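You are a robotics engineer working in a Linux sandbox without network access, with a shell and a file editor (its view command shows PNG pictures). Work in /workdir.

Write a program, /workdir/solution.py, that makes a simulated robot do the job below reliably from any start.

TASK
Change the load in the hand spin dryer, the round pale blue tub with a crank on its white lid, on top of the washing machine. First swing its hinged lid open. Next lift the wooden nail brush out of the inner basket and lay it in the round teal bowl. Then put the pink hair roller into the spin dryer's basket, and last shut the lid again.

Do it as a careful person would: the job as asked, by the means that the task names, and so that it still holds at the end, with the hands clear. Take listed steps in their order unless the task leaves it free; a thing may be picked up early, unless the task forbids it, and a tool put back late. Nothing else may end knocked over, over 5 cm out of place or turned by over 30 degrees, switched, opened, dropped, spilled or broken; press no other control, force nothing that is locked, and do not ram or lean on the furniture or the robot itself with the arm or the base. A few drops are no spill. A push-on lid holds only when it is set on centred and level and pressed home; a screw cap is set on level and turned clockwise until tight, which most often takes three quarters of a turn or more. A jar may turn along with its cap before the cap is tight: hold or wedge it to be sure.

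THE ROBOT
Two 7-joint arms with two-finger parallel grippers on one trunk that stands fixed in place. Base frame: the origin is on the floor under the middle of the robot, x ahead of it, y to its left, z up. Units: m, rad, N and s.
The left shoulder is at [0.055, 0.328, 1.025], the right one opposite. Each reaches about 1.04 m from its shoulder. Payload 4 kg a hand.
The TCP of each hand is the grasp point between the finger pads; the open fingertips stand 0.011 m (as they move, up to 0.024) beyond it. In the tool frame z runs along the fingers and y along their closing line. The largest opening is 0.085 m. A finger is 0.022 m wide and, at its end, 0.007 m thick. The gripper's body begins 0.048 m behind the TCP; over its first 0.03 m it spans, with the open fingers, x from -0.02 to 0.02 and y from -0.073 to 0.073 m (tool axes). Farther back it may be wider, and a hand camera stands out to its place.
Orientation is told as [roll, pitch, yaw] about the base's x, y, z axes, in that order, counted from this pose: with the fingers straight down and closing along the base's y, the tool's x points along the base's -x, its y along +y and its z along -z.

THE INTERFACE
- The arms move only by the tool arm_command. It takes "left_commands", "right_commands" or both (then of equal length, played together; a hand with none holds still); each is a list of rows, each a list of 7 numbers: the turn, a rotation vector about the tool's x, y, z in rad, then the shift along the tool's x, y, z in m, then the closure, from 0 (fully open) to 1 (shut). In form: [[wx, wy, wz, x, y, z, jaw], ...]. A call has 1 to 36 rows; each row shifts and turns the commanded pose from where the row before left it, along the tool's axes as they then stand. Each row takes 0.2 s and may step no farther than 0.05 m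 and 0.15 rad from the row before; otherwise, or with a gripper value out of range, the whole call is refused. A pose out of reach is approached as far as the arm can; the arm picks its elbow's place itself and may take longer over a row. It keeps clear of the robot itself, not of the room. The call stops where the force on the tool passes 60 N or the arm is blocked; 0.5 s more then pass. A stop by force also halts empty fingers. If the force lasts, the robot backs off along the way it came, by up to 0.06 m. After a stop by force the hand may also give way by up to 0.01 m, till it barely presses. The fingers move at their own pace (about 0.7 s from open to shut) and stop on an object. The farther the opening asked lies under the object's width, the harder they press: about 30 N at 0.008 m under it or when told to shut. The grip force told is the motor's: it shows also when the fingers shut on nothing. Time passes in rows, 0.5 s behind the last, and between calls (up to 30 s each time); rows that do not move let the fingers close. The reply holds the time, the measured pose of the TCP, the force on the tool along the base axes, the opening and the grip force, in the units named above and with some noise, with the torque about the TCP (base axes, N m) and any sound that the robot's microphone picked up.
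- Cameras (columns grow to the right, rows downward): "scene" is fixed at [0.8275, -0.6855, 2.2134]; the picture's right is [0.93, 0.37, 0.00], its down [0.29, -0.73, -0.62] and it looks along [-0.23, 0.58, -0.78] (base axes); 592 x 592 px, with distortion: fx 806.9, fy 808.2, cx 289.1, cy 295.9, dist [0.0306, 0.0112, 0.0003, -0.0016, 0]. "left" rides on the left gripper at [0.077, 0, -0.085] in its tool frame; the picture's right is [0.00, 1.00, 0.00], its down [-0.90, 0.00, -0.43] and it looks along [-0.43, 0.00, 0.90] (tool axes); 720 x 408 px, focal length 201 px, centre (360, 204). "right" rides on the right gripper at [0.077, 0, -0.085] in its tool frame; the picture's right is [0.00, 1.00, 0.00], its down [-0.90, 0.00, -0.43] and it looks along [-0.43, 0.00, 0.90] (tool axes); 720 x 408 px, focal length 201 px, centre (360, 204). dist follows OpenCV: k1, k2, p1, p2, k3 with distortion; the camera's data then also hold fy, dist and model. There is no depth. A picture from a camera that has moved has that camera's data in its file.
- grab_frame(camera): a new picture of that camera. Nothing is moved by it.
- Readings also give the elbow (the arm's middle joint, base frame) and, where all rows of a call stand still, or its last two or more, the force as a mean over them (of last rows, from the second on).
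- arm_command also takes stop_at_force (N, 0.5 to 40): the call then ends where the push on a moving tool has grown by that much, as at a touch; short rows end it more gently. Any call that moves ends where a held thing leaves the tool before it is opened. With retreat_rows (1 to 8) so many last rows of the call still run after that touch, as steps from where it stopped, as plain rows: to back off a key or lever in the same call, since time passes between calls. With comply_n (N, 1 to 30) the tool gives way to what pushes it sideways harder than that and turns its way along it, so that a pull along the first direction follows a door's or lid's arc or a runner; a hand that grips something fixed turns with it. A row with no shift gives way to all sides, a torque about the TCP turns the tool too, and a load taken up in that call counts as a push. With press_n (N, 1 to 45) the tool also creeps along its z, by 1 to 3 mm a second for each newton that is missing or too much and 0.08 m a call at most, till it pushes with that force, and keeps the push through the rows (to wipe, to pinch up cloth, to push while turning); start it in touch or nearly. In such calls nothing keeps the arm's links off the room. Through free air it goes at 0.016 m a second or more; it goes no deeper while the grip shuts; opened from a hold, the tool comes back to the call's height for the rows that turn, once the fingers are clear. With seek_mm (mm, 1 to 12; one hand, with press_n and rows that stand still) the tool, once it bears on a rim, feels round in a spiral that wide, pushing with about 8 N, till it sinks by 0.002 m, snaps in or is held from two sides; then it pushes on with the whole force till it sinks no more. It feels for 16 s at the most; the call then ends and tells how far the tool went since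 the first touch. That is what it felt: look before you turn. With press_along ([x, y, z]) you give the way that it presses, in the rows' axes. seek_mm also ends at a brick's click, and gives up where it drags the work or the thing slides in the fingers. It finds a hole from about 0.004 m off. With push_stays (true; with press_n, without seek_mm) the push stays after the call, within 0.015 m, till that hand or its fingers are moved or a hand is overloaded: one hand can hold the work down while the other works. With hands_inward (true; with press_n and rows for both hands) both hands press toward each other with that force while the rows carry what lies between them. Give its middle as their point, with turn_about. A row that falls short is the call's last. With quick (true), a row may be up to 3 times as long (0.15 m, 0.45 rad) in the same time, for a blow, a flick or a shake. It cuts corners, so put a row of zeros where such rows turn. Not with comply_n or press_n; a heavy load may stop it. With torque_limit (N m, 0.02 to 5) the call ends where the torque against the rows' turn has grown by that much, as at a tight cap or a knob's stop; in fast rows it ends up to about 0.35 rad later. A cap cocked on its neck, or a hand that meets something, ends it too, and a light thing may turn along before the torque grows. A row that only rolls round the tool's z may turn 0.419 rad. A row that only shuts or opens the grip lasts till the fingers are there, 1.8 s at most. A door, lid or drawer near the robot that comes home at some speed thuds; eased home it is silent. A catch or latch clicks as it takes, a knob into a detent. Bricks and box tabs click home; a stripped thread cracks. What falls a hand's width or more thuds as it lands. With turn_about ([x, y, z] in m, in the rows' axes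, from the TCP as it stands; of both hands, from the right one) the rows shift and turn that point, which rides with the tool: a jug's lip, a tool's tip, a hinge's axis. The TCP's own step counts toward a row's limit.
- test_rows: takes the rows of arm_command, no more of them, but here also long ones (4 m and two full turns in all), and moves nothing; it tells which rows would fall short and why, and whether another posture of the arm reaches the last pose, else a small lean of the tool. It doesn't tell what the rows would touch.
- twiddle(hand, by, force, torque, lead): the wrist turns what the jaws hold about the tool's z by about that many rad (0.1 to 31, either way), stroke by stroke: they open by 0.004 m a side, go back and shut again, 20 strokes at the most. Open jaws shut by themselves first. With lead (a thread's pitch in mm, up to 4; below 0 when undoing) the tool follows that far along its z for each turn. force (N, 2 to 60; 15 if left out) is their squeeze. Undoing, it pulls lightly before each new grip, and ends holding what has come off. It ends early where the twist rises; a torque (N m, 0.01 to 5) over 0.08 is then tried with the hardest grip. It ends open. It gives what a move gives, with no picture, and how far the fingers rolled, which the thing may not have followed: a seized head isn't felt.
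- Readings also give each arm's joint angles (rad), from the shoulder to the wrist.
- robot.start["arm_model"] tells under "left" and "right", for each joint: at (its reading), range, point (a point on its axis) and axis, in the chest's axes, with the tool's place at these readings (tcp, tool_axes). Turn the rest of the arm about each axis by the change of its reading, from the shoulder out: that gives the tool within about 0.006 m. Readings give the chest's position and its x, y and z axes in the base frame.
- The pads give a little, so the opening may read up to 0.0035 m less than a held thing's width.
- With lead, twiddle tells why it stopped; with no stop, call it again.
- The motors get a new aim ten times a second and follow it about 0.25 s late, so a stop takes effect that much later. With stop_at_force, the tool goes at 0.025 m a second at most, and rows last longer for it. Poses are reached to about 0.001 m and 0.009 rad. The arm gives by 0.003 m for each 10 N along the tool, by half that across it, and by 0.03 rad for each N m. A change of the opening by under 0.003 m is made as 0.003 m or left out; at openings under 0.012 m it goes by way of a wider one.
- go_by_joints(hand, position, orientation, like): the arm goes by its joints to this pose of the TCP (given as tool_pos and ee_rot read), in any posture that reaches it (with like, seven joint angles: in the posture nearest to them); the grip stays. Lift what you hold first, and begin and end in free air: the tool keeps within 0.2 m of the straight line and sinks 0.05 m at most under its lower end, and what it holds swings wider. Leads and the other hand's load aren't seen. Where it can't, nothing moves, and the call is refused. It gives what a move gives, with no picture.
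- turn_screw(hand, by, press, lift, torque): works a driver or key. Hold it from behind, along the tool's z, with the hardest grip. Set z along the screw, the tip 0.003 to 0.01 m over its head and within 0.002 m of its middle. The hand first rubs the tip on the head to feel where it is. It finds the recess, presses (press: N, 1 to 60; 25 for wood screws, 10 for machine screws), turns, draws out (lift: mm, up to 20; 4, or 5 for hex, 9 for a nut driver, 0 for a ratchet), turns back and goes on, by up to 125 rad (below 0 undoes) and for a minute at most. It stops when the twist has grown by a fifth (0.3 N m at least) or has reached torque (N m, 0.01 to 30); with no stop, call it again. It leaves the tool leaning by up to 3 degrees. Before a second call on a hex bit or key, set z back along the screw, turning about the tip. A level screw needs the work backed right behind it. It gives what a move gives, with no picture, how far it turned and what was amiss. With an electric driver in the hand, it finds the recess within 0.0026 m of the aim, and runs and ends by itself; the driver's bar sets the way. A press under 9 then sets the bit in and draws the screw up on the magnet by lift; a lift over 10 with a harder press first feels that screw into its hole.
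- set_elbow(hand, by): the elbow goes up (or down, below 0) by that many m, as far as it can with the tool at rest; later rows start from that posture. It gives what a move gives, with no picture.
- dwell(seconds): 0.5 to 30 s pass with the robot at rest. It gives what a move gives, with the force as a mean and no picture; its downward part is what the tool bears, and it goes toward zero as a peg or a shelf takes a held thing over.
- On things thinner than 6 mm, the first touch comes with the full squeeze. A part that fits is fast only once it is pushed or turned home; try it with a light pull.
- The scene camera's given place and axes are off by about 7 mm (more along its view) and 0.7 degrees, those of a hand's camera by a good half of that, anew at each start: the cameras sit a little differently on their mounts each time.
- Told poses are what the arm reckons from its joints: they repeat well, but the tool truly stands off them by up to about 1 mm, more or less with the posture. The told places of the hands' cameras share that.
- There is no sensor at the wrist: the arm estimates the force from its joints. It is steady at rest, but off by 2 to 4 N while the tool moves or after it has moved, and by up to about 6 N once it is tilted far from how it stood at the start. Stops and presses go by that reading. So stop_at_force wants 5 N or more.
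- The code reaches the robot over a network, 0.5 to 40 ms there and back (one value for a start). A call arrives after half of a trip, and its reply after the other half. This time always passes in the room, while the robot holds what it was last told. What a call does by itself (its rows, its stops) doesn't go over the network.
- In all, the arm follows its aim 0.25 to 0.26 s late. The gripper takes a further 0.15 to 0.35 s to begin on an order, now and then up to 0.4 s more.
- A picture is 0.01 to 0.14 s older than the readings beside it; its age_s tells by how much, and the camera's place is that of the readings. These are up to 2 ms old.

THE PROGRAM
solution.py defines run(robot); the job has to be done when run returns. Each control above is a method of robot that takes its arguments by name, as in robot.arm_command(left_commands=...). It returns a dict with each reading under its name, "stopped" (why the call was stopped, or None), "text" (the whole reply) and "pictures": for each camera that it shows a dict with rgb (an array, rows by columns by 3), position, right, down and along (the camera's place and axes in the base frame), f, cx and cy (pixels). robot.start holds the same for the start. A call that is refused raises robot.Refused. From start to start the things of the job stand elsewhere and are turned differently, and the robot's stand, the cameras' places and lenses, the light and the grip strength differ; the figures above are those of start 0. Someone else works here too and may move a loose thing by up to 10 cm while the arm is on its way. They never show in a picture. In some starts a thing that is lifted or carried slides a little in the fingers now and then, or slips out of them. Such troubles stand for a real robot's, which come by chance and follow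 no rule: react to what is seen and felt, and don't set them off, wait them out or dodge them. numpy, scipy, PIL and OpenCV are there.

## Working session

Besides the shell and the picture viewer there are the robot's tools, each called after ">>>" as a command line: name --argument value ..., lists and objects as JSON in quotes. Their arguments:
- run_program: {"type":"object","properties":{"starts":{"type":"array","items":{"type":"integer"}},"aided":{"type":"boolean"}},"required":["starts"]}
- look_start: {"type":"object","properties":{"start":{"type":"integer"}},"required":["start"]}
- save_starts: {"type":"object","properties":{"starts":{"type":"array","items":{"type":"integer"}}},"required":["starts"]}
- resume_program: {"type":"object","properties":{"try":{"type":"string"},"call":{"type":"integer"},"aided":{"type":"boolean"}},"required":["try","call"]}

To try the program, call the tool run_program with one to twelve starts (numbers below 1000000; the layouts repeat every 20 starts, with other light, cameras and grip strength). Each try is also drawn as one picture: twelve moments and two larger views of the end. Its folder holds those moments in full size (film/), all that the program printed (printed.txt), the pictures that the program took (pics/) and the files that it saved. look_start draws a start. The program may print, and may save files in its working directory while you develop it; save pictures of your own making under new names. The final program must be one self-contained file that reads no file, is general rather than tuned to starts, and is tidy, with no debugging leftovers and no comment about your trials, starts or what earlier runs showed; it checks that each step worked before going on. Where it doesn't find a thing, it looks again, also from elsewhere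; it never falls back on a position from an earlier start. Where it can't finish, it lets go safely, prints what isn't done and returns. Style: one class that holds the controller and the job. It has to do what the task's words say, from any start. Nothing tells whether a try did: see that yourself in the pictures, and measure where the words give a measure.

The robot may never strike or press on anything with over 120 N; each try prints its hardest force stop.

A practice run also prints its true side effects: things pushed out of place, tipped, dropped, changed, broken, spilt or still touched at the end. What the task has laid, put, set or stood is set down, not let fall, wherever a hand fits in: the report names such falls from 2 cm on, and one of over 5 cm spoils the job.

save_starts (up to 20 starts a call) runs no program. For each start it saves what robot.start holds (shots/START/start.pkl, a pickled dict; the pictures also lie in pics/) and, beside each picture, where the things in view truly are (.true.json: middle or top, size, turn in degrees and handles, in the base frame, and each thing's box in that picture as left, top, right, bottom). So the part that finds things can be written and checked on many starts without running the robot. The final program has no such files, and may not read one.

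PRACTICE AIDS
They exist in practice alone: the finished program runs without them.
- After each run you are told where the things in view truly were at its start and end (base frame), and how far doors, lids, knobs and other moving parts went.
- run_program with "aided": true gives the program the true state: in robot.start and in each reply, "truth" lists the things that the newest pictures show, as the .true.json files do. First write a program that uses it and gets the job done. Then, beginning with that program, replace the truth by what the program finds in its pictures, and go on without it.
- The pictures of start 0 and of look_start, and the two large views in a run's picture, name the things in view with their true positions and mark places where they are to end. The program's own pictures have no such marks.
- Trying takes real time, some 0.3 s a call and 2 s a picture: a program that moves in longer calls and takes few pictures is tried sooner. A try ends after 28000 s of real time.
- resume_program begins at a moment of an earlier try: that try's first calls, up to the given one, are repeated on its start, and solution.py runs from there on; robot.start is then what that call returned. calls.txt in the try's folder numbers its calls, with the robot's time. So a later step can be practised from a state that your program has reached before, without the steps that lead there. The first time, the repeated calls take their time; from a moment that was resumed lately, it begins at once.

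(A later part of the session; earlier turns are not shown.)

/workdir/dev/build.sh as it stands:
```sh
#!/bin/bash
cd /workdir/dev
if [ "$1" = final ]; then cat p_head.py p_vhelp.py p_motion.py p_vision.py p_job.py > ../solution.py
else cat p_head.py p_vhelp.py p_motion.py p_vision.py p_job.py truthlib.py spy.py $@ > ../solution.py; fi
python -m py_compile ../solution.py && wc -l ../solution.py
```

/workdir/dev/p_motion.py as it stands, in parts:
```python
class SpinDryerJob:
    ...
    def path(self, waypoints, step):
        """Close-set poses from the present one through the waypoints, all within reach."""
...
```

>>> run_program --starts '[10,11,12,13,14,15,16,17,18,19]'

```text
start 10: the program ran to its end; ended at 291 s after 153 calls; force stops 0; side effects: none; picture: runs/032_start10/film.png
truly, at the start (base frame, m): hand spin dryer lid middle [0.822, 0.208, 1.034], turned to -0.0 degrees (shut 0.0, open 100.0); mixing bowl middle [0.614, -0.061, 0.886], turned -3.0 degrees; hair roller middle [0.63, 0.107, 0.888], turned 116.0 degrees; tumble dryer water tank middle [0.591, -0.374, 0.775], slid to 0.0 (shut 0.0, open 0.2); face cloth middle [0.689, -0.428, 0.862], its own corners [[0.628, -0.536, 0.859], [0.632, -0.535, 0.866], [0.646, -0.316, 0.865], [0.641, -0.316, 0.859]], 53% lying open; tumble dryer program dial middle [0.499, -0.553, 0.783], turned to -0.0 degrees (shut 0.0, open 315.0); washing machine start button middle [0.546, -0.185, 0.767], slid to -0.0 (shut 0.0, open 0.002); spin dryer crank middle [0.787, 0.21, 1.059], turned to 0.0 degrees (shut 0.0, open 360.0)
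truly, at the end (base frame, m): hand spin dryer lid middle [0.817, 0.209, 1.034], turned to -0.0 degrees (shut 0.0, open 100.0); nail brush middle [0.615, -0.061, 0.876], turned -33.0 degrees; mixing bowl middle [0.614, -0.061, 0.886], turned -3.0 degrees; spin dryer crank middle [0.783, 0.211, 1.059], turned to 0.0 degrees (shut 0.0, open 360.0); tumble dryer water tank middle [0.591, -0.374, 0.775], slid to 0.0 (shut 0.0, open 0.2); face cloth middle [0.689, -0.428, 0.862], its own corners [[0.628, -0.536, 0.859], [0.632, -0.535, 0.866], [0.646, -0.316, 0.865], [0.641, -0.316, 0.859]], 53% lying open; tumble dryer program dial middle [0.499, -0.553, 0.783], turned to -0.0 degrees (shut 0.0, open 315.0)
truly, parts that move: hand spin dryer lid turns from 0 (shut) to 100 (open) degrees: -0 at the start, -0 to 94.1 on the way, -0 at the end; tumble dryer water tank slides from 0 (shut) to 200 (open) mm: 0 at the start, 0 to 0 on the way, 0 at the end; tumble dryer program dial turns from 0 (shut) to 315 (open) degrees: -0 at the start, -0 to -0 on the way, -0 at the end; washing machine start button slides from 0 (shut) to 2 (open) mm: -0 at the start, -0 to -0 on the way, -0 at the end; spin dryer crank turns from 0 (shut) to 360 (open) degrees: 0 at the start, 0 to 0 on the way, 0 at the end; washing machine program dial turns from 0 (shut) to 315 (open) degrees: -0 at the start, -0 to -0 on the way, -0 at the end; washing machine soap drawer slides from 0 (shut) to 200 (open) mm: 0 at the start, 0 to 0 on the way, 0 at the end; spin dryer basket turns from 0 (shut) to 360 (open) degrees: -0 at the start, -0 to -0 on the way, -0 at the end
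Done: open the lid.
Trying again: the nail brush slipped out of the fingers.
Done: lay the nail brush in the bowl.
Done: put the hair roller into the basket.
Done: shut the lid.

start 11: the program ran to its end; ended at 261 s after 134 calls; force stops 0; side effects: none; picture: runs/032_start11/film.png
truly, at the start (base frame, m): hand spin dryer lid middle [0.744, 0.125, 1.034], turned to -0.0 degrees (shut 0.0, open 100.0); mixing bowl middle [0.558, -0.16, 0.886], turned 1.0 degrees; hair roller middle [0.574, 0.067, 0.888], turned -15.0 degrees; spin dryer crank middle [0.709, 0.124, 1.058], turned to 0.0 degrees (shut 0.0, open 360.0); tumble dryer water tank middle [0.557, -0.384, 0.774], slid to 0.0 (shut 0.0, open 0.2); face cloth middle [0.659, -0.43, 0.861], its own corners [[0.607, -0.542, 0.859], [0.611, -0.542, 0.866], [0.607, -0.322, 0.865], [0.603, -0.322, 0.859]], 53% lying open; washing machine soap drawer middle [0.57, 0.244, 0.775], slid to 0.0 (shut 0.0, open 0.2); laundry capsule middle [0.671, -0.177, 0.87], turned -89.0 degrees; tumble dryer program dial middle [0.479, -0.569, 0.782], turned to -0.0 degrees (shut 0.0, open 315.0)
truly, at the end (base frame, m): hand spin dryer lid middle [0.738, 0.129, 1.034], turned to -0.0 degrees (shut 0.0, open 100.0); nail brush middle [0.557, -0.16, 0.875], turned -47.0 degrees; mixing bowl middle [0.558, -0.16, 0.886], turned 1.0 degrees; spin dryer crank middle [0.704, 0.128, 1.058], turned to 0.0 degrees (shut 0.0, open 360.0); tumble dryer water tank middle [0.557, -0.384, 0.774], slid to 0.0 (shut 0.0, open 0.2); face cloth middle [0.659, -0.43, 0.861], its own corners [[0.607, -0.542, 0.859], [0.611, -0.542, 0.866], [0.607, -0.322, 0.865], [0.603, -0.322, 0.859]], 53% lying open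; hand spin dryer middle [0.739, 0.129, 0.941], turned -88.0 degrees; laundry capsule middle [0.671, -0.177, 0.87], turned -89.0 degrees; tumble dryer program dial middle [0.479, -0.569, 0.782], turned to -0.0 degrees (shut 0.0, open 315.0)
truly, parts that move: hand spin dryer lid turns from 0 (shut) to 100 (open) degrees: -0 at the start, -0 to 93.9 on the way, -0 at the end; spin dryer crank turns from 0 (shut) to 360 (open) degrees: 0 at the start, 0 to 0 on the way, 0 at the end; tumble dryer water tank slides from 0 (shut) to 200 (open) mm: 0 at the start, 0 to 0 on the way, 0 at the end; washing machine soap drawer slides from 0 (shut) to 200 (open) mm: 0 at the start, 0 to 0 on the way, 0 at the end; tumble dryer program dial turns from 0 (shut) to 315 (open) degrees: -0 at the start, -0 to -0 on the way, -0 at the end; washing machine program dial turns from 0 (shut) to 315 (open) degrees: -0 at the start, -0 to -0 on the way, -0 at the end; spin dryer basket turns from 0 (shut) to 360 (open) degrees: -0 at the start, -0 to 1.5 on the way, 1 at the end; spin dryer basket turns from 0 (shut) to 360 (open) degrees: -0 at the start, -0 to 1.2 on the way, 1.2 at the end
Done: open the lid.
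Done: lay the nail brush in the bowl.
Done: put the hair roller into the basket.
Done: shut the lid.

start 12: the program ran to its end; ended at 271 s after 134 calls; force stops 0; side effects: none; picture: runs/032_start12/film.png
truly, at the start (base frame, m): hand spin dryer lid middle [0.781, 0.279, 1.021], turned to -0.0 degrees (shut 0.0, open 100.0); mixing bowl middle [0.595, -0.005, 0.873], turned 1.0 degrees; hair roller middle [0.615, 0.188, 0.875], turned 67.0 degrees; spin dryer crank middle [0.747, 0.279, 1.046], turned to 0.0 degrees (shut 0.0, open 360.0); tumble dryer water tank middle [0.596, -0.38, 0.762], slid to 0.0 (shut 0.0, open 0.2); face cloth middle [0.699, -0.426, 0.849], its own corners [[0.645, -0.538, 0.846], [0.65, -0.538, 0.853], [0.647, -0.318, 0.852], [0.642, -0.318, 0.846]], 53% lying open; washing machine soap drawer middle [0.611, 0.248, 0.763], slid to 0.0 (shut 0.0, open 0.2)
truly, at the end (base frame, m): hand spin dryer lid middle [0.778, 0.279, 1.021], turned to -0.0 degrees (shut 0.0, open 100.0); nail brush middle [0.595, -0.003, 0.863], turned -31.0 degrees; mixing bowl middle [0.595, -0.005, 0.873], turned 1.0 degrees; spin dryer crank middle [0.744, 0.279, 1.046], turned to -0.0 degrees (shut 0.0, open 360.0); tumble dryer water tank middle [0.596, -0.38, 0.762], slid to 0.0 (shut 0.0, open 0.2); face cloth middle [0.699, -0.426, 0.849], its own corners [[0.645, -0.538, 0.846], [0.65, -0.538, 0.853], [0.647, -0.318, 0.852], [0.642, -0.318, 0.846]], 53% lying open; hand spin dryer middle [0.779, 0.279, 0.928], turned -89.0 degrees
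truly, parts that move: hand spin dryer lid turns from 0 (shut) to 100 (open) degrees: -0 at the start, -0 to 94 on the way, -0 at the end; spin dryer crank turns from 0 (shut) to 360 (open) degrees: 0 at the start, 0 to 0 on the way, -0 at the end; tumble dryer water tank slides from 0 (shut) to 200 (open) mm: 0 at the start, 0 to 0 on the way, 0 at the end; washing machine soap drawer slides from 0 (shut) to 200 (open) mm: 0 at the start, 0 to 0 on the way, 0 at the end; washing machine program dial turns from 0 (shut) to 315 (open) degrees: -0 at the start, -0 to -0 on the way, -0 at the end; spin dryer basket turns from 0 (shut) to 360 (open) degrees: -0 at the start, -2.1 to -0 on the way, -1.9 at the end; spin dryer basket turns from 0 (shut) to 360 (open) degrees: -0 at the start, -2.1 to -0 on the way, -2.1 at the end; washing machine power button slides from 0 (shut) to 2 (open) mm: -0 at the start, -0 to -0 on the way, -0 at the end
Done: open the lid.
Done: lay the nail brush in the bowl.
Done: put the hair roller into the basket.
Done: shut the lid.

start 13: the program ran to its end; ended at 261 s after 134 calls; force stops 0; side effects: none; picture: runs/032_start13/film.png
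truly, at the start (base frame, m): hand spin dryer lid middle [0.863, 0.091, 1.022], turned to -0.0 degrees (shut 0.0, open 100.0); mixing bowl middle [0.637, -0.106, 0.875], turned 173.0 degrees; hair roller middle [0.533, -0.099, 0.876], turned -17.0 degrees; face cloth middle [0.623, -0.467, 0.85], its own corners [[0.556, -0.572, 0.848], [0.561, -0.572, 0.854], [0.585, -0.354, 0.853], [0.581, -0.353, 0.847]], 53% lying open; tumble dryer water tank middle [0.527, -0.409, 0.763], slid to 0.0 (shut 0.0, open 0.2); washing machine start button middle [0.492, -0.218, 0.755], slid to -0.0 (shut 0.0, open 0.002); tumble dryer program dial middle [0.427, -0.583, 0.771], turned to -0.0 degrees (shut 0.0, open 315.0)
truly, at the end (base frame, m): hand spin dryer lid middle [0.861, 0.093, 1.022], turned to -0.0 degrees (shut 0.0, open 100.0); nail brush middle [0.637, -0.106, 0.864], turned -97.0 degrees; mixing bowl middle [0.637, -0.106, 0.875], turned 173.0 degrees; face cloth middle [0.623, -0.467, 0.85], its own corners [[0.556, -0.572, 0.848], [0.561, -0.572, 0.854], [0.585, -0.354, 0.853], [0.581, -0.353, 0.847]], 53% lying open; tumble dryer water tank middle [0.527, -0.409, 0.763], slid to 0.0 (shut 0.0, open 0.2); spin dryer crank middle [0.827, 0.095, 1.047], turned to -0.0 degrees (shut 0.0, open 360.0); tumble dryer program dial middle [0.427, -0.583, 0.771], turned to -0.0 degrees (shut 0.0, open 315.0)
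truly, parts that move: hand spin dryer lid turns from 0 (shut) to 100 (open) degrees: -0 at the start, -0 to 94.2 on the way, -0 at the end; tumble dryer water tank slides from 0 (shut) to 200 (open) mm: 0 at the start, 0 to 0 on the way, 0 at the end; washing machine start button slides from 0 (shut) to 2 (open) mm: -0 at the start, -0 to -0 on the way, -0 at the end; tumble dryer program dial turns from 0 (shut) to 315 (open) degrees: -0 at the start, -0 to -0 on the way, -0 at the end; spin dryer crank turns from 0 (shut) to 360 (open) degrees: 0 at the start, 0 to 0 on the way, -0 at the end; washing machine program dial turns from 0 (shut) to 315 (open) degrees: -0 at the start, -0 to -0 on the way, -0 at the end; washing machine soap drawer slides from 0 (shut) to 200 (open) mm: 0 at the start, 0 to 0 on the way, 0 at the end; spin dryer basket turns from 0 (shut) to 360 (open) degrees: -0 at the start, -0 to -0 on the way, -0 at the end
Done: open the lid.
Done: lay the nail brush in the bowl.
Done: put the hair roller into the basket.
Done: shut the lid.

start 14: the program ran to its end; ended at 298 s after 161 calls; force stops 0; side effects: none; picture: runs/032_start14/film.png
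truly, at the start (base frame, m): hand spin dryer lid middle [0.768, 0.239, 1.023], turned to -0.0 degrees (shut 0.0, open 100.0); mixing bowl middle [0.588, -0.049, 0.875], turned 2.0 degrees; hair roller middle [0.597, 0.147, 0.877], turned 44.0 degrees; spin dryer crank middle [0.734, 0.238, 1.047], turned to 0.0 degrees (shut 0.0, open 360.0); tumble dryer water tank middle [0.596, -0.395, 0.763], slid to 0.0 (shut 0.0, open 0.2); washing machine soap drawer middle [0.598, 0.233, 0.764], slid to 0.0 (shut 0.0, open 0.2); face cloth middle [0.699, -0.439, 0.85], its own corners [[0.648, -0.553, 0.848], [0.653, -0.552, 0.855], [0.645, -0.332, 0.854], [0.641, -0.333, 0.848]], 53% lying open
truly, at the end (base frame, m): hand spin dryer lid middle [0.763, 0.237, 1.023], turned to -0.0 degrees (shut 0.0, open 100.0); nail brush middle [0.583, -0.054, 0.864], turned -36.0 degrees; mixing bowl middle [0.588, -0.049, 0.875], turned 2.0 degrees; spin dryer crank middle [0.729, 0.236, 1.047], turned to -0.0 degrees (shut 0.0, open 360.0); hand spin dryer middle [0.764, 0.237, 0.93], turned -88.0 degrees; tumble dryer water tank middle [0.596, -0.395, 0.763], slid to 0.0 (shut 0.0, open 0.2); face cloth middle [0.699, -0.439, 0.85], its own corners [[0.648, -0.553, 0.848], [0.653, -0.552, 0.855], [0.645, -0.332, 0.854], [0.641, -0.333, 0.848]], 53% lying open
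truly, parts that move: hand spin dryer lid turns from 0 (shut) to 100 (open) degrees: -0 at the start, -0 to 94 on the way, -0 at the end; spin dryer crank turns from 0 (shut) to 360 (open) degrees: 0 at the start, 0 to 0 on the way, -0 at the end; tumble dryer water tank slides from 0 (shut) to 200 (open) mm: 0 at the start, 0 to 0 on the way, 0 at the end; washing machine soap drawer slides from 0 (shut) to 200 (open) mm: 0 at the start, 0 to 0 on the way, 0 at the end; washing machine program dial turns from 0 (shut) to 315 (open) degrees: -0 at the start, -0 to -0 on the way, -0 at the end; washing machine power button slides from 0 (shut) to 2 (open) mm: -0 at the start, -0 to -0 on the way, -0 at the end; spin dryer basket turns from 0 (shut) to 360 (open) degrees: -0 at the start, -0.4 to 0.2 on the way, 0.2 at the end; spin dryer basket turns from 0 (shut) to 360 (open) degrees: -0 at the start, -0.1 to -0 on the way, -0.1 at the end
Done: open the lid.
Trying again: the nail brush has moved.
Done: lay the nail brush in the bowl.
Trying again: the hair roller slipped out of the fingers.
Done: put the hair roller into the basket.
Done: shut the lid.

start 15: the program ran to its end; ended at 304 s after 155 calls; force stops 0; side effects: none; picture: runs/032_start15/film.png
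truly, at the start (base frame, m): hand spin dryer lid middle [0.798, 0.312, 1.027], turned to -0.0 degrees (shut 0.0, open 100.0); mixing bowl middle [0.623, 0.021, 0.879], turned 3.0 degrees; hair roller middle [0.57, 0.301, 0.88], turned -145.0 degrees; spin dryer crank middle [0.764, 0.31, 1.051], turned to 0.0 degrees (shut 0.0, open 360.0); tumble dryer program dial middle [0.564, -0.495, 0.775], turned to -0.0 degrees (shut 0.0, open 315.0); washing machine soap drawer middle [0.627, 0.32, 0.768], slid to 0.0 (shut 0.0, open 0.2); washing machine program dial middle [0.546, 0.135, 0.775], turned to -0.0 degrees (shut 0.0, open 315.0); tumble dryer water tank middle [0.636, -0.307, 0.767], slid to 0.0 (shut 0.0, open 0.2)
truly, at the end (base frame, m): hand spin dryer lid middle [0.792, 0.313, 1.027], turned to -0.0 degrees (shut 0.0, open 100.0); nail brush middle [0.623, 0.023, 0.868], turned -27.0 degrees; mixing bowl middle [0.623, 0.021, 0.879], turned 3.0 degrees; spin dryer crank middle [0.757, 0.311, 1.051], turned to 0.0 degrees (shut 0.0, open 360.0); tumble dryer program dial middle [0.564, -0.495, 0.775], turned to -0.0 degrees (shut 0.0, open 315.0); tumble dryer water tank middle [0.636, -0.307, 0.767], slid to 0.0 (shut 0.0, open 0.2)
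truly, parts that move: hand spin dryer lid turns from 0 (shut) to 100 (open) degrees: -0 at the start, -0 to 94.5 on the way, -0 at the end; spin dryer crank turns from 0 (shut) to 360 (open) degrees: 0 at the start, 0 to 0 on the way, 0 at the end; tumble dryer program dial turns from 0 (shut) to 315 (open) degrees: -0 at the start, -0 to -0 on the way, -0 at the end; washing machine soap drawer slides from 0 (shut) to 200 (open) mm: 0 at the start, 0 to 0 on the way, 0 at the end; washing machine program dial turns from 0 (shut) to 315 (open) degrees: -0 at the start, -0 to -0 on the way, -0 at the end; tumble dryer water tank slides from 0 (shut) to 200 (open) mm: 0 at the start, 0 to 0 on the way, 0 at the end; spin dryer basket turns from 0 (shut) to 360 (open) degrees: -0 at the start, -0 to -0 on the way, -0 at the end; spin dryer basket turns from 0 (shut) to 360 (open) degrees: -0 at the start, -0.6 to 0.2 on the way, -0.6 at the end
Done: open the lid.
Trying again: the nail brush slipped out of the fingers.
Done: lay the nail brush in the bowl.
Done: put the hair roller into the basket.
Done: shut the lid.

start 16: the program ran to its end; ended at 381 s after 205 calls; force stops 0; side effects: none; picture: runs/032_start16/film.png
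truly, at the start (base frame, m): hand spin dryer lid middle [0.917, 0.104, 1.035], turned to -0.0 degrees (shut 0.0, open 100.0); mixing bowl middle [0.663, -0.038, 0.887], turned 62.0 degrees; hair roller middle [0.794, -0.049, 0.889], turned 3.0 degrees; tumble dryer water tank middle [0.582, -0.403, 0.776], slid to 0.0 (shut 0.0, open 0.2); washing machine start button middle [0.542, -0.213, 0.768], slid to -0.0 (shut 0.0, open 0.002); face cloth middle [0.679, -0.459, 0.863], its own corners [[0.615, -0.566, 0.86], [0.619, -0.566, 0.867], [0.638, -0.347, 0.866], [0.634, -0.347, 0.86]], 53% lying open; tumble dryer program dial middle [0.485, -0.58, 0.784], turned to -0.0 degrees (shut 0.0, open 315.0)
truly, at the end (base frame, m): hand spin dryer lid middle [0.908, 0.103, 1.035], turned to -0.0 degrees (shut 0.0, open 100.0); nail brush middle [0.662, -0.04, 0.877], turned 13.0 degrees; mixing bowl middle [0.663, -0.038, 0.887], turned 62.0 degrees; tumble dryer water tank middle [0.582, -0.403, 0.776], slid to 0.0 (shut 0.0, open 0.2); face cloth middle [0.679, -0.459, 0.863], its own corners [[0.615, -0.566, 0.86], [0.619, -0.566, 0.867], [0.638, -0.347, 0.866], [0.634, -0.347, 0.86]], 53% lying open; tumble dryer program dial middle [0.485, -0.58, 0.784], turned to -0.0 degrees (shut 0.0, open 315.0); spin dryer crank middle [0.873, 0.106, 1.06], turned to 0.0 degrees (shut 0.0, open 360.0)
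truly, parts that move: hand spin dryer lid turns from 0 (shut) to 100 (open) degrees: -0 at the start, -0 to 84.1 on the way, -0 at the end; tumble dryer water tank slides from 0 (shut) to 200 (open) mm: 0 at the start, 0 to 0 on the way, 0 at the end; washing machine start button slides from 0 (shut) to 2 (open) mm: -0 at the start, -0 to -0 on the way, -0 at the end; tumble dryer program dial turns from 0 (shut) to 315 (open) degrees: -0 at the start, -0 to -0 on the way, -0 at the end; spin dryer crank turns from 0 (shut) to 360 (open) degrees: 0 at the start, 0 to 0 on the way, 0 at the end; washing machine program dial turns from 0 (shut) to 315 (open) degrees: -0 at the start, -0 to -0 on the way, -0 at the end; washing machine soap drawer slides from 0 (shut) to 200 (open) mm: 0 at the start, 0 to 0 on the way, 0 at the end; spin dryer basket turns from 0 (shut) to 360 (open) degrees: -0 at the start, -0 to 2.8 on the way, 2.6 at the end
Done: open the lid.
Trying again: the hand was stopped on its way down to the nail brush.
Trying again: the hand was stopped on its way down to the nail brush.
Trying again: the hand was stopped on its way down to the nail brush.
Trying again: the hand was stopped on its way down to the nail brush.
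Trying again: the hand was stopped on its way down to the nail brush.
Done: lay the nail brush in the bowl.
Done: put the hair roller into the basket.
Done: shut the lid.

start 17: the program ran to its end; ended at 260 s after 131 calls; force stops 0; side effects: none; picture: runs/032_start17/film.png
truly, at the start (base frame, m): hand spin dryer lid middle [0.76, 0.326, 1.03], turned to -0.0 degrees (shut 0.0, open 100.0); mixing bowl middle [0.588, -0.046, 0.882], turned -83.0 degrees; hair roller middle [0.562, 0.18, 0.884], turned -107.0 degrees; spin dryer crank middle [0.725, 0.324, 1.054], turned to 0.0 degrees (shut 0.0, open 360.0); tumble dryer program dial middle [0.532, -0.485, 0.778], turned to -0.0 degrees (shut 0.0, open 315.0); washing machine soap drawer middle [0.588, 0.331, 0.771], slid to 0.0 (shut 0.0, open 0.2); washing machine program dial middle [0.509, 0.145, 0.778], turned to -0.0 degrees (shut 0.0, open 315.0); tumble dryer water tank middle [0.602, -0.297, 0.77], slid to 0.0 (shut 0.0, open 0.2); face cloth middle [0.706, -0.338, 0.857], its own corners [[0.658, -0.453, 0.855], [0.662, -0.452, 0.861], [0.65, -0.233, 0.86], [0.645, -0.233, 0.855]], 53% lying open; hand spin dryer middle [0.76, 0.326, 0.937], turned -86.0 degrees
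truly, at the end (base frame, m): hand spin dryer lid middle [0.752, 0.331, 1.03], turned to -0.0 degrees (shut 0.0, open 100.0); nail brush middle [0.585, -0.046, 0.871], turned -35.0 degrees; mixing bowl middle [0.588, -0.046, 0.882], turned -83.0 degrees; spin dryer crank middle [0.718, 0.329, 1.054], turned to -0.0 degrees (shut 0.0, open 360.0); tumble dryer program dial middle [0.532, -0.485, 0.778], turned to -0.0 degrees (shut 0.0, open 315.0); tumble dryer water tank middle [0.602, -0.297, 0.77], slid to 0.0 (shut 0.0, open 0.2); face cloth middle [0.706, -0.338, 0.857], its own corners [[0.658, -0.453, 0.855], [0.662, -0.452, 0.861], [0.65, -0.233, 0.86], [0.645, -0.233, 0.855]], 53% lying open; hand spin dryer middle [0.752, 0.331, 0.937], turned -86.0 degrees; laundry capsule middle [0.695, 0.081, 0.866], turned -86.0 degrees
truly, parts that move: hand spin dryer lid turns from 0 (shut) to 100 (open) degrees: -0 at the start, -0 to 93.7 on the way, -0 at the end; spin dryer crank turns from 0 (shut) to 360 (open) degrees: 0 at the start, 0 to 0 on the way, -0 at the end; tumble dryer program dial turns from 0 (shut) to 315 (open) degrees: -0 at the start, -0 to -0 on the way, -0 at the end; washing machine soap drawer slides from 0 (shut) to 200 (open) mm: 0 at the start, 0 to 0 on the way, 0 at the end; washing machine program dial turns from 0 (shut) to 315 (open) degrees: -0 at the start, -0 to -0 on the way, -0 at the end; tumble dryer water tank slides from 0 (shut) to 200 (open) mm: 0 at the start, 0 to 0 on the way, 0 at the end; spin dryer basket turns from 0 (shut) to 360 (open) degrees: -0 at the start, -0.2 to -0 on the way, -0.1 at the end; spin dryer basket turns from 0 (shut) to 360 (open) degrees: -0 at the start, -0 to -0 on the way, -0 at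 the end
Done: open the lid.
Done: lay the nail brush in the bowl.
Done: put the hair roller into the basket.
Done: shut the lid.

start 18: the program ran to its end; ended at 261 s after 137 calls; force stops 0; side effects: none; picture: runs/032_start18/film.png
truly, at the start (base frame, m): hand spin dryer lid middle [0.783, 0.164, 1.031], turned to -0.0 degrees (shut 0.0, open 100.0); mixing bowl middle [0.593, -0.118, 0.883], turned 1.0 degrees; hair roller middle [0.58, 0.137, 0.885], turned -91.0 degrees; tumble dryer program dial middle [0.507, -0.517, 0.779], turned to -0.0 degrees (shut 0.0, open 315.0); tumble dryer water tank middle [0.588, -0.333, 0.771], slid to 0.0 (shut 0.0, open 0.2); spin dryer crank middle [0.748, 0.164, 1.055], turned to 0.0 degrees (shut 0.0, open 360.0); face cloth middle [0.689, -0.381, 0.858], its own corners [[0.635, -0.492, 0.856], [0.639, -0.492, 0.863], [0.639, -0.272, 0.862], [0.635, -0.272, 0.856]], 53% lying open; washing machine soap drawer middle [0.611, 0.294, 0.772], slid to 0.0 (shut 0.0, open 0.2); washing machine program dial middle [0.521, 0.113, 0.779], turned to -0.0 degrees (shut 0.0, open 315.0)
truly, at the end (base frame, m): hand spin dryer lid middle [0.78, 0.164, 1.031], turned to -0.0 degrees (shut 0.0, open 100.0); nail brush middle [0.591, -0.118, 0.872], turned -41.0 degrees; mixing bowl middle [0.593, -0.117, 0.883], turned 1.0 degrees; spin dryer crank middle [0.745, 0.164, 1.055], turned to 0.0 degrees (shut 0.0, open 360.0); tumble dryer program dial middle [0.507, -0.517, 0.779], turned to -0.0 degrees (shut 0.0, open 315.0); tumble dryer water tank middle [0.588, -0.333, 0.771], slid to 0.0 (shut 0.0, open 0.2); face cloth middle [0.689, -0.381, 0.858], its own corners [[0.635, -0.492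, 0.856], [0.639, -0.492, 0.863], [0.639, -0.272, 0.862], [0.635, -0.272, 0.856]], 53% lying open; hand spin dryer middle [0.78, 0.164, 0.938], turned -89.0 degrees
truly, parts that move: hand spin dryer lid turns from 0 (shut) to 100 (open) degrees: -0 at the start, -0 to 94.1 on the way, -0 at the end; tumble dryer program dial turns from 0 (shut) to 315 (open) degrees: -0 at the start, -0 to -0 on the way, -0 at the end; tumble dryer water tank slides from 0 (shut) to 200 (open) mm: 0 at the start, 0 to 0 on the way, 0 at the end; spin dryer crank turns from 0 (shut) to 360 (open) degrees: 0 at the start, 0 to 0 on the way, 0 at the end; washing machine soap drawer slides from 0 (shut) to 200 (open) mm: 0 at the start, 0 to 0 on the way, 0 at the end; washing machine program dial turns from 0 (shut) to 315 (open) degrees: -0 at the start, -0 to -0 on the way, -0 at the end; spin dryer basket turns from 0 (shut) to 360 (open) degrees: -0 at the start, -1.5 to -0 on the way, -1.4 at the end; spin dryer basket turns from 0 (shut) to 360 (open) degrees: -0 at the start, -1.5 to -0 on the way, -1.5 at the end
Done: open the lid.
Done: lay the nail brush in the bowl.
Done: put the hair roller into the basket.
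Done: shut the lid.

start 19: the program ran to its end; ended at 293 s after 149 calls; force stops 0; side effects: none; picture: runs/032_start19/film.png
truly, at the start (base frame, m): hand spin dryer lid middle [0.767, 0.204, 1.022], turned to -0.0 degrees (shut 0.0, open 100.0); mixing bowl middle [0.581, -0.081, 0.874], turned 1.0 degrees; hair roller middle [0.554, 0.166, 0.876], turned 167.0 degrees; spin dryer crank middle [0.733, 0.203, 1.046], turned to 0.0 degrees (shut 0.0, open 360.0); tumble dryer water tank middle [0.582, -0.401, 0.762], slid to 0.0 (shut 0.0, open 0.2); face cloth middle [0.684, -0.447, 0.85], its own corners [[0.631, -0.56, 0.847], [0.635, -0.559, 0.854], [0.632, -0.339, 0.853], [0.628, -0.34, 0.847]], 53% lying open; washing machine soap drawer middle [0.596, 0.226, 0.764], slid to 0.0 (shut 0.0, open 0.2)
truly, at the end (base frame, m): hand spin dryer lid middle [0.761, 0.205, 1.022], turned to -0.0 degrees (shut 0.0, open 100.0); nail brush middle [0.577, -0.08, 0.863], turned -41.0 degrees; mixing bowl middle [0.581, -0.081, 0.874], turned 1.0 degrees; spin dryer crank middle [0.727, 0.204, 1.046], turned to -0.0 degrees (shut 0.0, open 360.0); hand spin dryer middle [0.762, 0.205, 0.929], turned -89.0 degrees; tumble dryer water tank middle [0.582, -0.401, 0.762], slid to 0.0 (shut 0.0, open 0.2); face cloth middle [0.684, -0.447, 0.85], its own corners [[0.631, -0.56, 0.847], [0.635, -0.559, 0.854], [0.632, -0.339, 0.853], [0.628, -0.34, 0.847]], 53% lying open
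truly, parts that move: hand spin dryer lid turns from 0 (shut) to 100 (open) degrees: -0 at the start, -0 to 93.9 on the way, -0 at the end; spin dryer crank turns from 0 (shut) to 360 (open) degrees: 0 at the start, 0 to 0 on the way, -0 at the end; tumble dryer water tank slides from 0 (shut) to 200 (open) mm: 0 at the start, 0 to 0 on the way, 0 at the end; washing machine soap drawer slides from 0 (shut) to 200 (open) mm: 0 at the start, 0 to 0 on the way, 0 at the end; washing machine program dial turns from 0 (shut) to 315 (open) degrees: -0 at the start, -0 to -0 on the way, -0 at the end; spin dryer basket turns from 0 (shut) to 360 (open) degrees: -0 at the start, -0 to 0.3 on the way, 0.2 at the end; spin dryer basket turns from 0 (shut) to 360 (open) degrees: -0 at the start, -0 to 0.2 on the way, 0.2 at the end; washing machine power button slides from 0 (shut) to 2 (open) mm: -0 at the start, -0 to -0 on the way, -0 at the end
Done: open the lid.
Trying again: the nail brush has moved.
Done: lay the nail brush in the bowl.
Done: put the hair roller into the basket.
Done: shut the lid.
```

```bash
cd /workdir && cp solution.py dev/bak4/solution_final_032.py; ls runs/032_start16 runs/032_start16/pics | head -120; cat runs/032_start16/calls.txt | sed -n 30,125p | cut -c1-200
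```

```text
runs/032_start16:
calls.txt
film
film.png
pics
printed.txt
solution.py

runs/032_start16/pics:
000_left.json
000_left.png
000_right.json
000_right.png
000_scene.json
000_scene.png
004_left.json
004_left.png
006_left.json
006_left.png
009_left.json
009_left.png
011_left.json
011_left.png
017_left.json
017_left.png
020_left.json
020_left.png
030_left.json
030_left.png
033_left.json
033_left.png
039_left.json
039_left.png
040_scene.json
040_scene.png
042_left.json
042_left.png
045_left.json
045_left.png
056_left.json
056_left.png
057_scene.json
057_scene.png
059_left.json
059_left.png
062_left.json
062_left.png
066_left.json
066_left.png
068_left.json
068_left.png
075_left.json
075_left.png
076_scene.json
076_scene.png
078_left.json
078_left.png
081_left.json
081_left.png
091_left.json
091_left.png
092_scene.json
092_scene.png
094_left.json
094_left.png
096_left.json
096_left.png
100_left.json
100_left.png
102_left.json
102_left.png
109_left.json
109_left.png
110_scene.json
110_scene.png
112_left.json
112_left.png
114_left.json
114_left.png
124_left.json
124_left.png
125_scene.json
125_scene.png
127_left.json
127_left.png
129_left.json
129_left.png
133_left.json
133_left.png
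135_left.json
135_left.png
137_left.json
137_left.png
142_left.json
142_left.png
143_scene.json
143_scene.png
145_left.json
145_left.png
146_scene.json
146_scene.png
148_left.json
148_left.png
149_scene.json
149_scene.png
156_left.json
156_left.png
158_left.json
158_left.png
159_scene.json
159_scene.png
161_left.json
161_left.png
163_left.json
163_left.png
166_left.json
166_left.png
169_left.json
169_left.png
171_left.json
30 68.6 s grab_frame
31 72.4 s arm_command
32 72.4 s grab_frame
33 74.6 s arm_command
34 74.6 s grab_frame
35 77.4 s arm_command
36 80.7 s arm_command
37 82.8 s arm_command
38 83.9 s arm_command
39 86.9 s arm_command
40 89.0 s arm_command
41 93.0 s arm_command
42 93.0 s grab_frame
43 93.2 s grab_frame
44 96.5 s arm_command
45 96.6 s grab_frame
46 98.7 s arm_command
47 98.8 s grab_frame
48 101.1 s arm_command
49 104.0 s arm_command
50 104.1 s grab_frame
51 106.5 s arm_command
52 106.5 s grab_frame
53 108.2 s arm_command
54 109.3 s arm_command
55 111.9 s arm_command
56 113.1 s arm_command
57 117.2 s arm_command
58 117.2 s grab_frame
59 117.4 s grab_frame
60 121.0 s arm_command
61 121.1 s grab_frame
62 124.1 s arm_command
63 124.1 s grab_frame
64 126.8 s arm_command
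65 130.6 s arm_command
66 132.7 s arm_command
67 133.8 s arm_command
68 136.1 s arm_command
69 138.0 s arm_command
70 141.3 s arm_command
71 141.3 s grab_frame
72 141.6 s grab_frame
73 145.4 s arm_command
74 145.4 s grab_frame
75 147.5 s arm_command
76 147.5 s grab_frame
77 149.6 s arm_command
78 152.3 s arm_command
79 152.3 s grab_frame
80 154.9 s arm_command
81 154.9 s grab_frame
82 156.7 s arm_command
83 158.8 s arm_command
84 161.5 s arm_command
85 162.8 s arm_command
86 166.8 s arm_command
87 166.8 s grab_frame
88 167.0 s grab_frame
89 170.1 s arm_command
90 170.1 s grab_frame
91 172.1 s arm_command
92 172.2 s grab_frame
93 175.5 s arm_command
94 177.9 s arm_command
95 179.9 s arm_command
96 181.1 s arm_command
97 183.4 s arm_command
98 185.1 s arm_command
99 188.2 s arm_command
100 188.2 s grab_frame
101 188.4 s grab_frame
102 191.6 s arm_command
103 191.6 s grab_frame
104 193.8 s arm_command
105 193.8 s grab_frame
106 195.9 s arm_command
107 198.9 s arm_command
108 198.9 s grab_frame
109 201.1 s arm_command
110 201.1 s grab_frame
111 204.0 s arm_command
112 204.0 s grab_frame
113 206.2 s arm_command
114 209.5 s arm_command
115 214.2 s arm_command
116 214.2 s grab_frame
117 214.2 s grab_frame
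118 216.3 s arm_command
119 216.3 s grab_frame
120 216.3 s grab_frame
121 218.6 s arm_command
122 218.6 s grab_frame
123 218.6 s grab_frame
124 224.3 s arm_command
125 225.4 s arm_command
```

View /workdir/runs/032_start16/film.png

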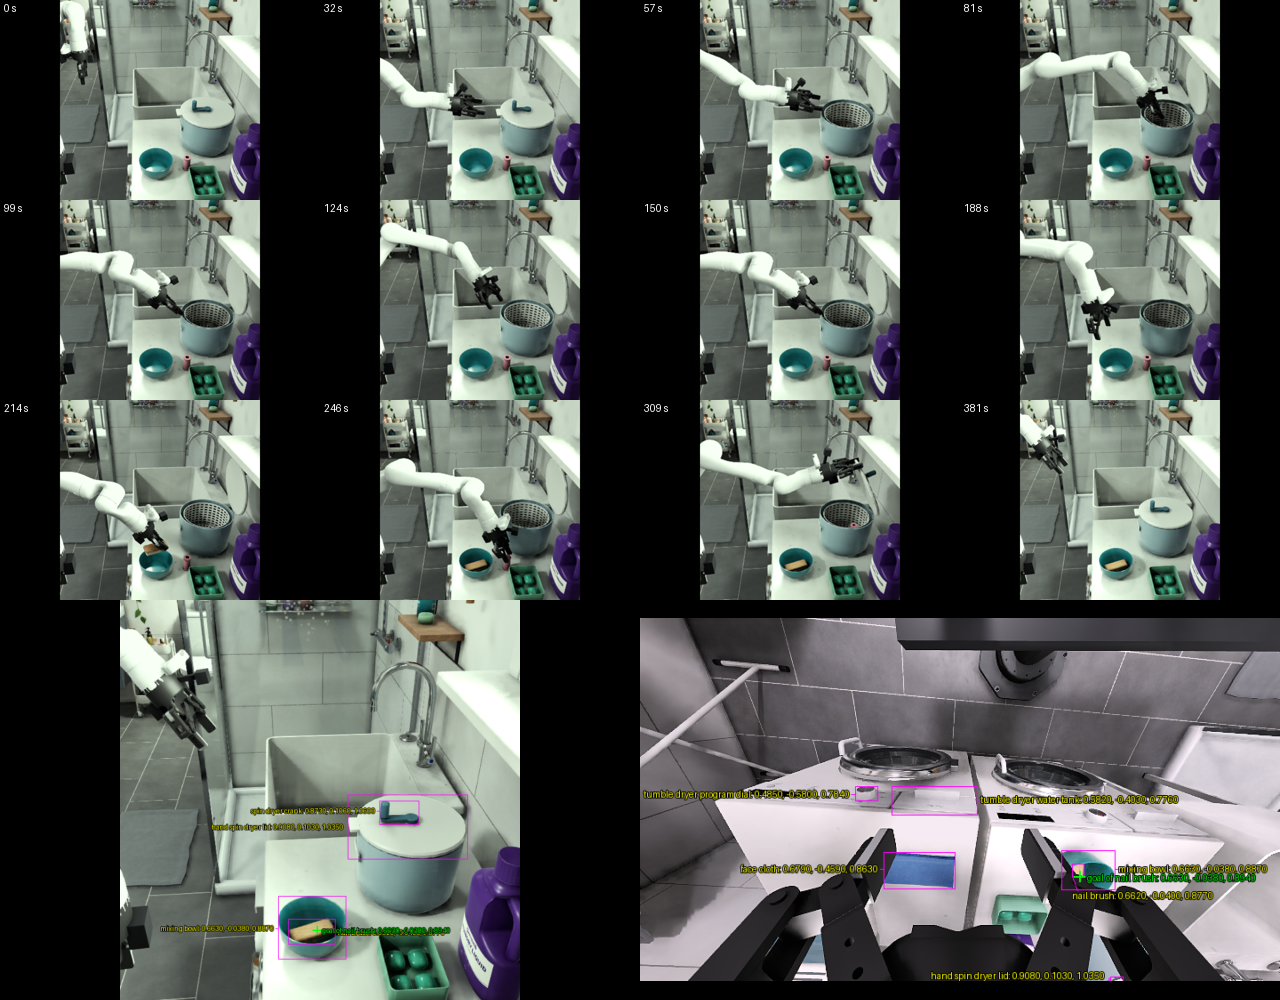

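```bash
cd /workdir && cat > dev/chk.py <<'E'
import sys,glob,json,os
import numpy as np,cv2
from PIL import Image,ImageDraw
runs=sorted(glob.glob(f'runs/{sys.argv[1]}_start*'),key=lambda d:int(d.split('start')[1]))
tiles=[]
for d in runs:
    pics=[p for p in sorted(glob.glob(d+'/pics/*.png')) if 'scene' not in p and not os.path.basename(p).startswith('000')]
    # last picture with a clear pink blob
    best=None
    for p in pics[::-1]:
        im=np.array(Image.open(p).convert('RGB')).astype(np.float32)/255
        g=im.reshape(-1,3); w=np.median(g[g.min(1)>0.3],0); im2=np.clip(im/w*w.mean(),0,1).astype(np.float32)
        h,s,v=np.moveaxis(cv2.cvtColor(cv2.GaussianBlur(im2,(0,0),1),cv2.COLOR_RGB2HSV),-1,0)
        m=cv2.morphologyEx(np.uint8(((h-315)%360<50)&(s>0.2)&(v>0.2)),cv2.MORPH_OPEN,np.ones((5,5)))
        m[:,:200]=0;m[:,520:]=0
        if m.sum()>400: best=p;break
    im=Image.open(best or pics[-1]).convert('RGB').crop((150,0,570,408)).resize((315,306))
    ImageDraw.Draw(im).text((4,4),d.split('_')[1]+' '+os.path.basename(best or 'none')+' of '+os.path.basename(pics[-1]),fill=(255,255,0))
    tiles.append(im)
W=4;H=(len(tiles)+W-1)//W
o=Image.new('RGB',(315*W,306*H))
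for i,t in enumerate(tiles):o.paste(t,(315*(i%W),306*(i//W)))
o.save('dev/m.png')
E
python dev/chk.py 032
```

```text
(no output)
```

View /workdir/dev/m.png

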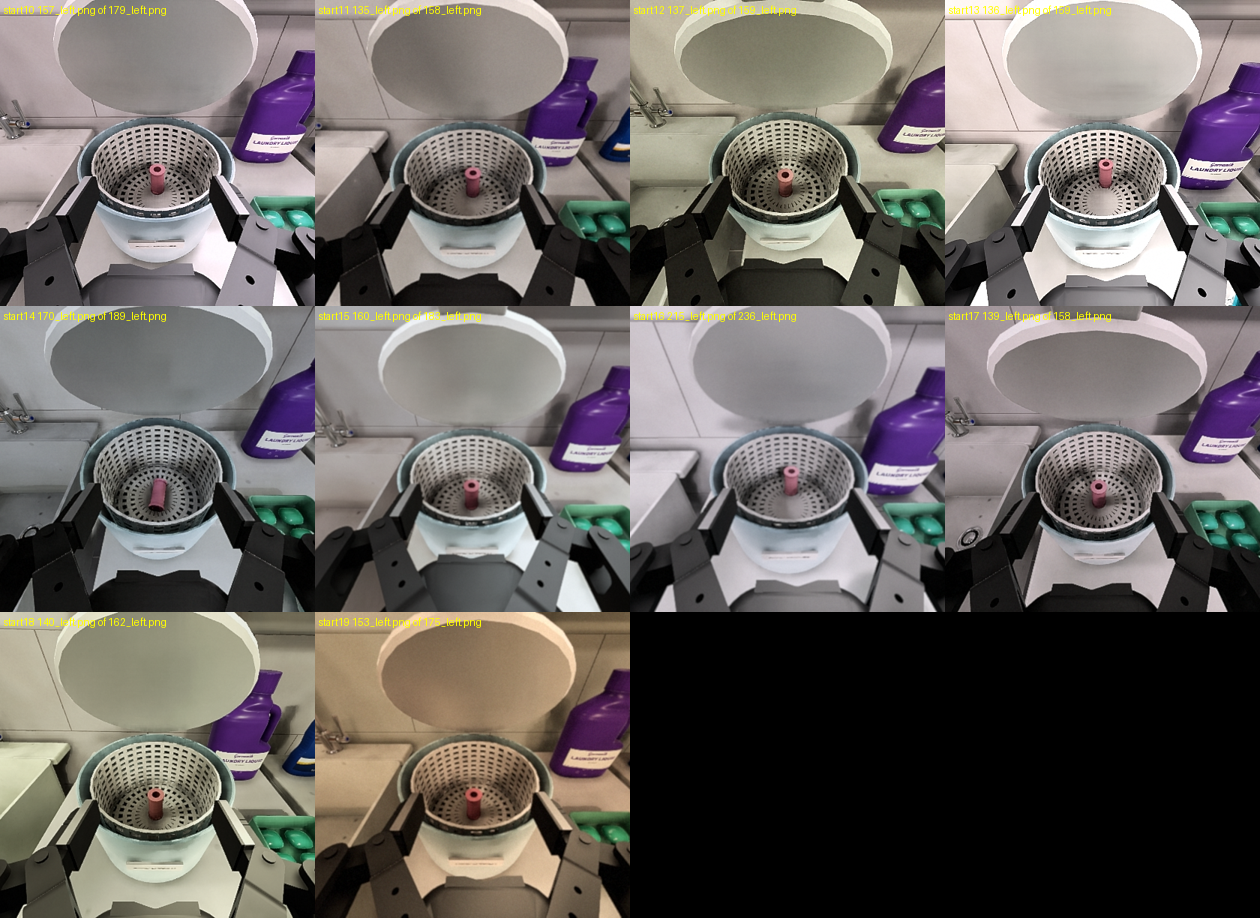

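```bash
cd /workdir && dev/build.sh && cat dev/spy.py | head -120
```

```text
1355 ../solution.py


import pickle, sys, contextlib, time, traceback
np.set_printoptions(precision=4, suppress=True, linewidth=200)
class Spy:
    def __init__(s, robot):
        s.r=robot; s.Refused=robot.Refused; s.T={}; s.n=0; s.calls=0; s.start=s.note(robot.start); s.job=None
        pickle.dump(robot.start,open('start.pk','wb'))
    def note(s,r):
        for x in r.get('truth') or []: s.T[x['name']]=x
        return r
    def who(s):
        return '/'.join(f.name for f in traceback.extract_stack() if hasattr(SpinDryerJob,f.name) and f.name not in('run','play','move','snap','transfer','search','persist','snap_from_best','measure_dryer','measure_load','measure_bowl'))
    def state(s):
        T=s.T; o=''
        if 'hand spin dryer lid' in T: d=true_dryer(T); o+=f" D{d[:3].round(3)} {T['hand spin dryer lid']['now']}"
        for k,n in(('nail brush','N'),('hair roller','R'),('mixing bowl','B')):
            if k in T: o+=f" {n}{T[k]['centre']}"+(f"t{T[k].get('tilt')}" if T[k].get('tilt') else '')
        return o.replace(', ',' ')
    def log(s,r,extra=''):
        h=s.job.hand; s.calls+=1; s.note(r)
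        z=(Rotation.from_euler('xyz',r[h+'_ee_rot']).as_matrix()@FINGERS_DOWN)[:,2]
        print(f"#{s.calls} {r['clock']} {s.who()} {extra} p{np.round(r[h+'_tool_pos'],3)} lean{np.degrees(np.arccos(-z[2])):.0f} F{np.round(r[h+'_ft_force'])} w{r[h+'_grip_width']} g{r[h+'_gripper_force']} |q{np.round(r[h+'_joint angles'],1)} e{np.round(r[h+'_elbow'],2)}|{s.state()}",'STOP '+r['stopped'] if r['stopped'] else '',*[f'{k}={v}' for k,v in r.items() if 'sound' in k or 'hear' in k or 'micro' in k])
        return r
    def arm_command(s,**k): return s.log(s.r.arm_command(**k),f"n{len(k[s.job.hand+'_commands'])}")
    def go_by_joints(s,**k):
        try: return s.log(s.r.go_by_joints(**k))
        except s.Refused as e: print('Trying REFUSED',e); raise
    def set_elbow(s,**k): return s.log(s.r.set_elbow(**k),'raise_elbow')
    def dwell(s,**k): return s.log(s.r.dwell(**k))
    def grab_frame(s,camera):
        r=s.note(s.r.grab_frame(camera=camera)); s.calls+=1; j=s.job; tag=s.who().replace('/look_at','').replace('/look_down_on','').replace('/','-')
        pickle.dump(dict(pic=r['pictures'][camera],truth=dict(s.T),seen=[x['name'] for x in r.get('truth') or []],cam=camera,hand=j.hand,reading={k:v for k,v in {**j.reading,**r}.items() if k!='pictures'},mount=j.mount_error,held=j.held,dryer=None if j.dryer is None else j.dryer.copy(),bowl=j.bowl,loads=dict(j.loads)),open(f's{s.calls:03d}_{camera}_{tag}.pkl','wb'))
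        return r
def run(robot):
    with open('log.txt','w',buffering=1) as f, contextlib.redirect_stdout(f):
        spy=Spy(robot); job=spy.job=SpinDryerJob(spy); t=time.process_time()
        def wrapm(name,after):
            fn=getattr(job,name)
            def g(*a,**k):
                r=fn(*a,**k)
                try: print('  =',name,after(r,*a))
                except KeyError: print('  =',name,'(no truth)',r if name.endswith('moved') else (job.dryer if 'dryer' in name else job.bowl if 'bowl' in name else [(k,v[0],v[1][:,0]) for k,v in job.loads.items()]))
                return r
            setattr(job,name,g)
        wrapm('find_dryer',lambda r,*a:('err',((job.dryer-true_dryer(spy.T))*[1e3,1e3,1e3,57.3,57.3]).round(1)))
        wrapm('find_bowl',lambda r,*a:('err',((job.bowl-true_bowl(spy.T))*1e3).round(1)))
        wrapm('find_load',lambda r,k,*a:(k,'err',((job.loads[k][0]-true_load(spy.T,k)[0])*1e3).round(1),job.loads[k][1][:,0].round(2),true_load(spy.T,k)[1][:,0].round(2)))
        wrapm('plan_grasp',lambda r,k:(r[0] and (r[0][0]-job.loads[k][0],r[0][1][:,2].round(2)),r[1],'gap',np.array([r[2]])))
        wrapm('calibrate_camera',lambda r:(job.mount_error*[1e3,1e3,1e3,57.3,57.3,57.3]).round(2))
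        def wrapf(name,after):
            fn=globals()[name]
            def g(*a,**k):
                r=fn(*a,**k); print('  ~',name,spy.who(),after(r,*a)); return r
            globals()[name]=g
        wrapf('drift',lambda r,l,st,p:((r[:2]*1e3).round(1),l(np.array([st,st+r])).round(2)))
        wrapf('fit_dryer',lambda r,*a:(r[0],round(r[1],2)))
        wrapf('fit_load',lambda r,*a:(r[0][0],r[0][1][:,0].round(2),r[0][1][2,2].round(1),round(r[1],2)))
        job.run(); print('cpu',time.process_time()-t)
    for l in open('log.txt'):
        if l.startswith(('Trying','Giving','The hand')): print(l.strip())
```

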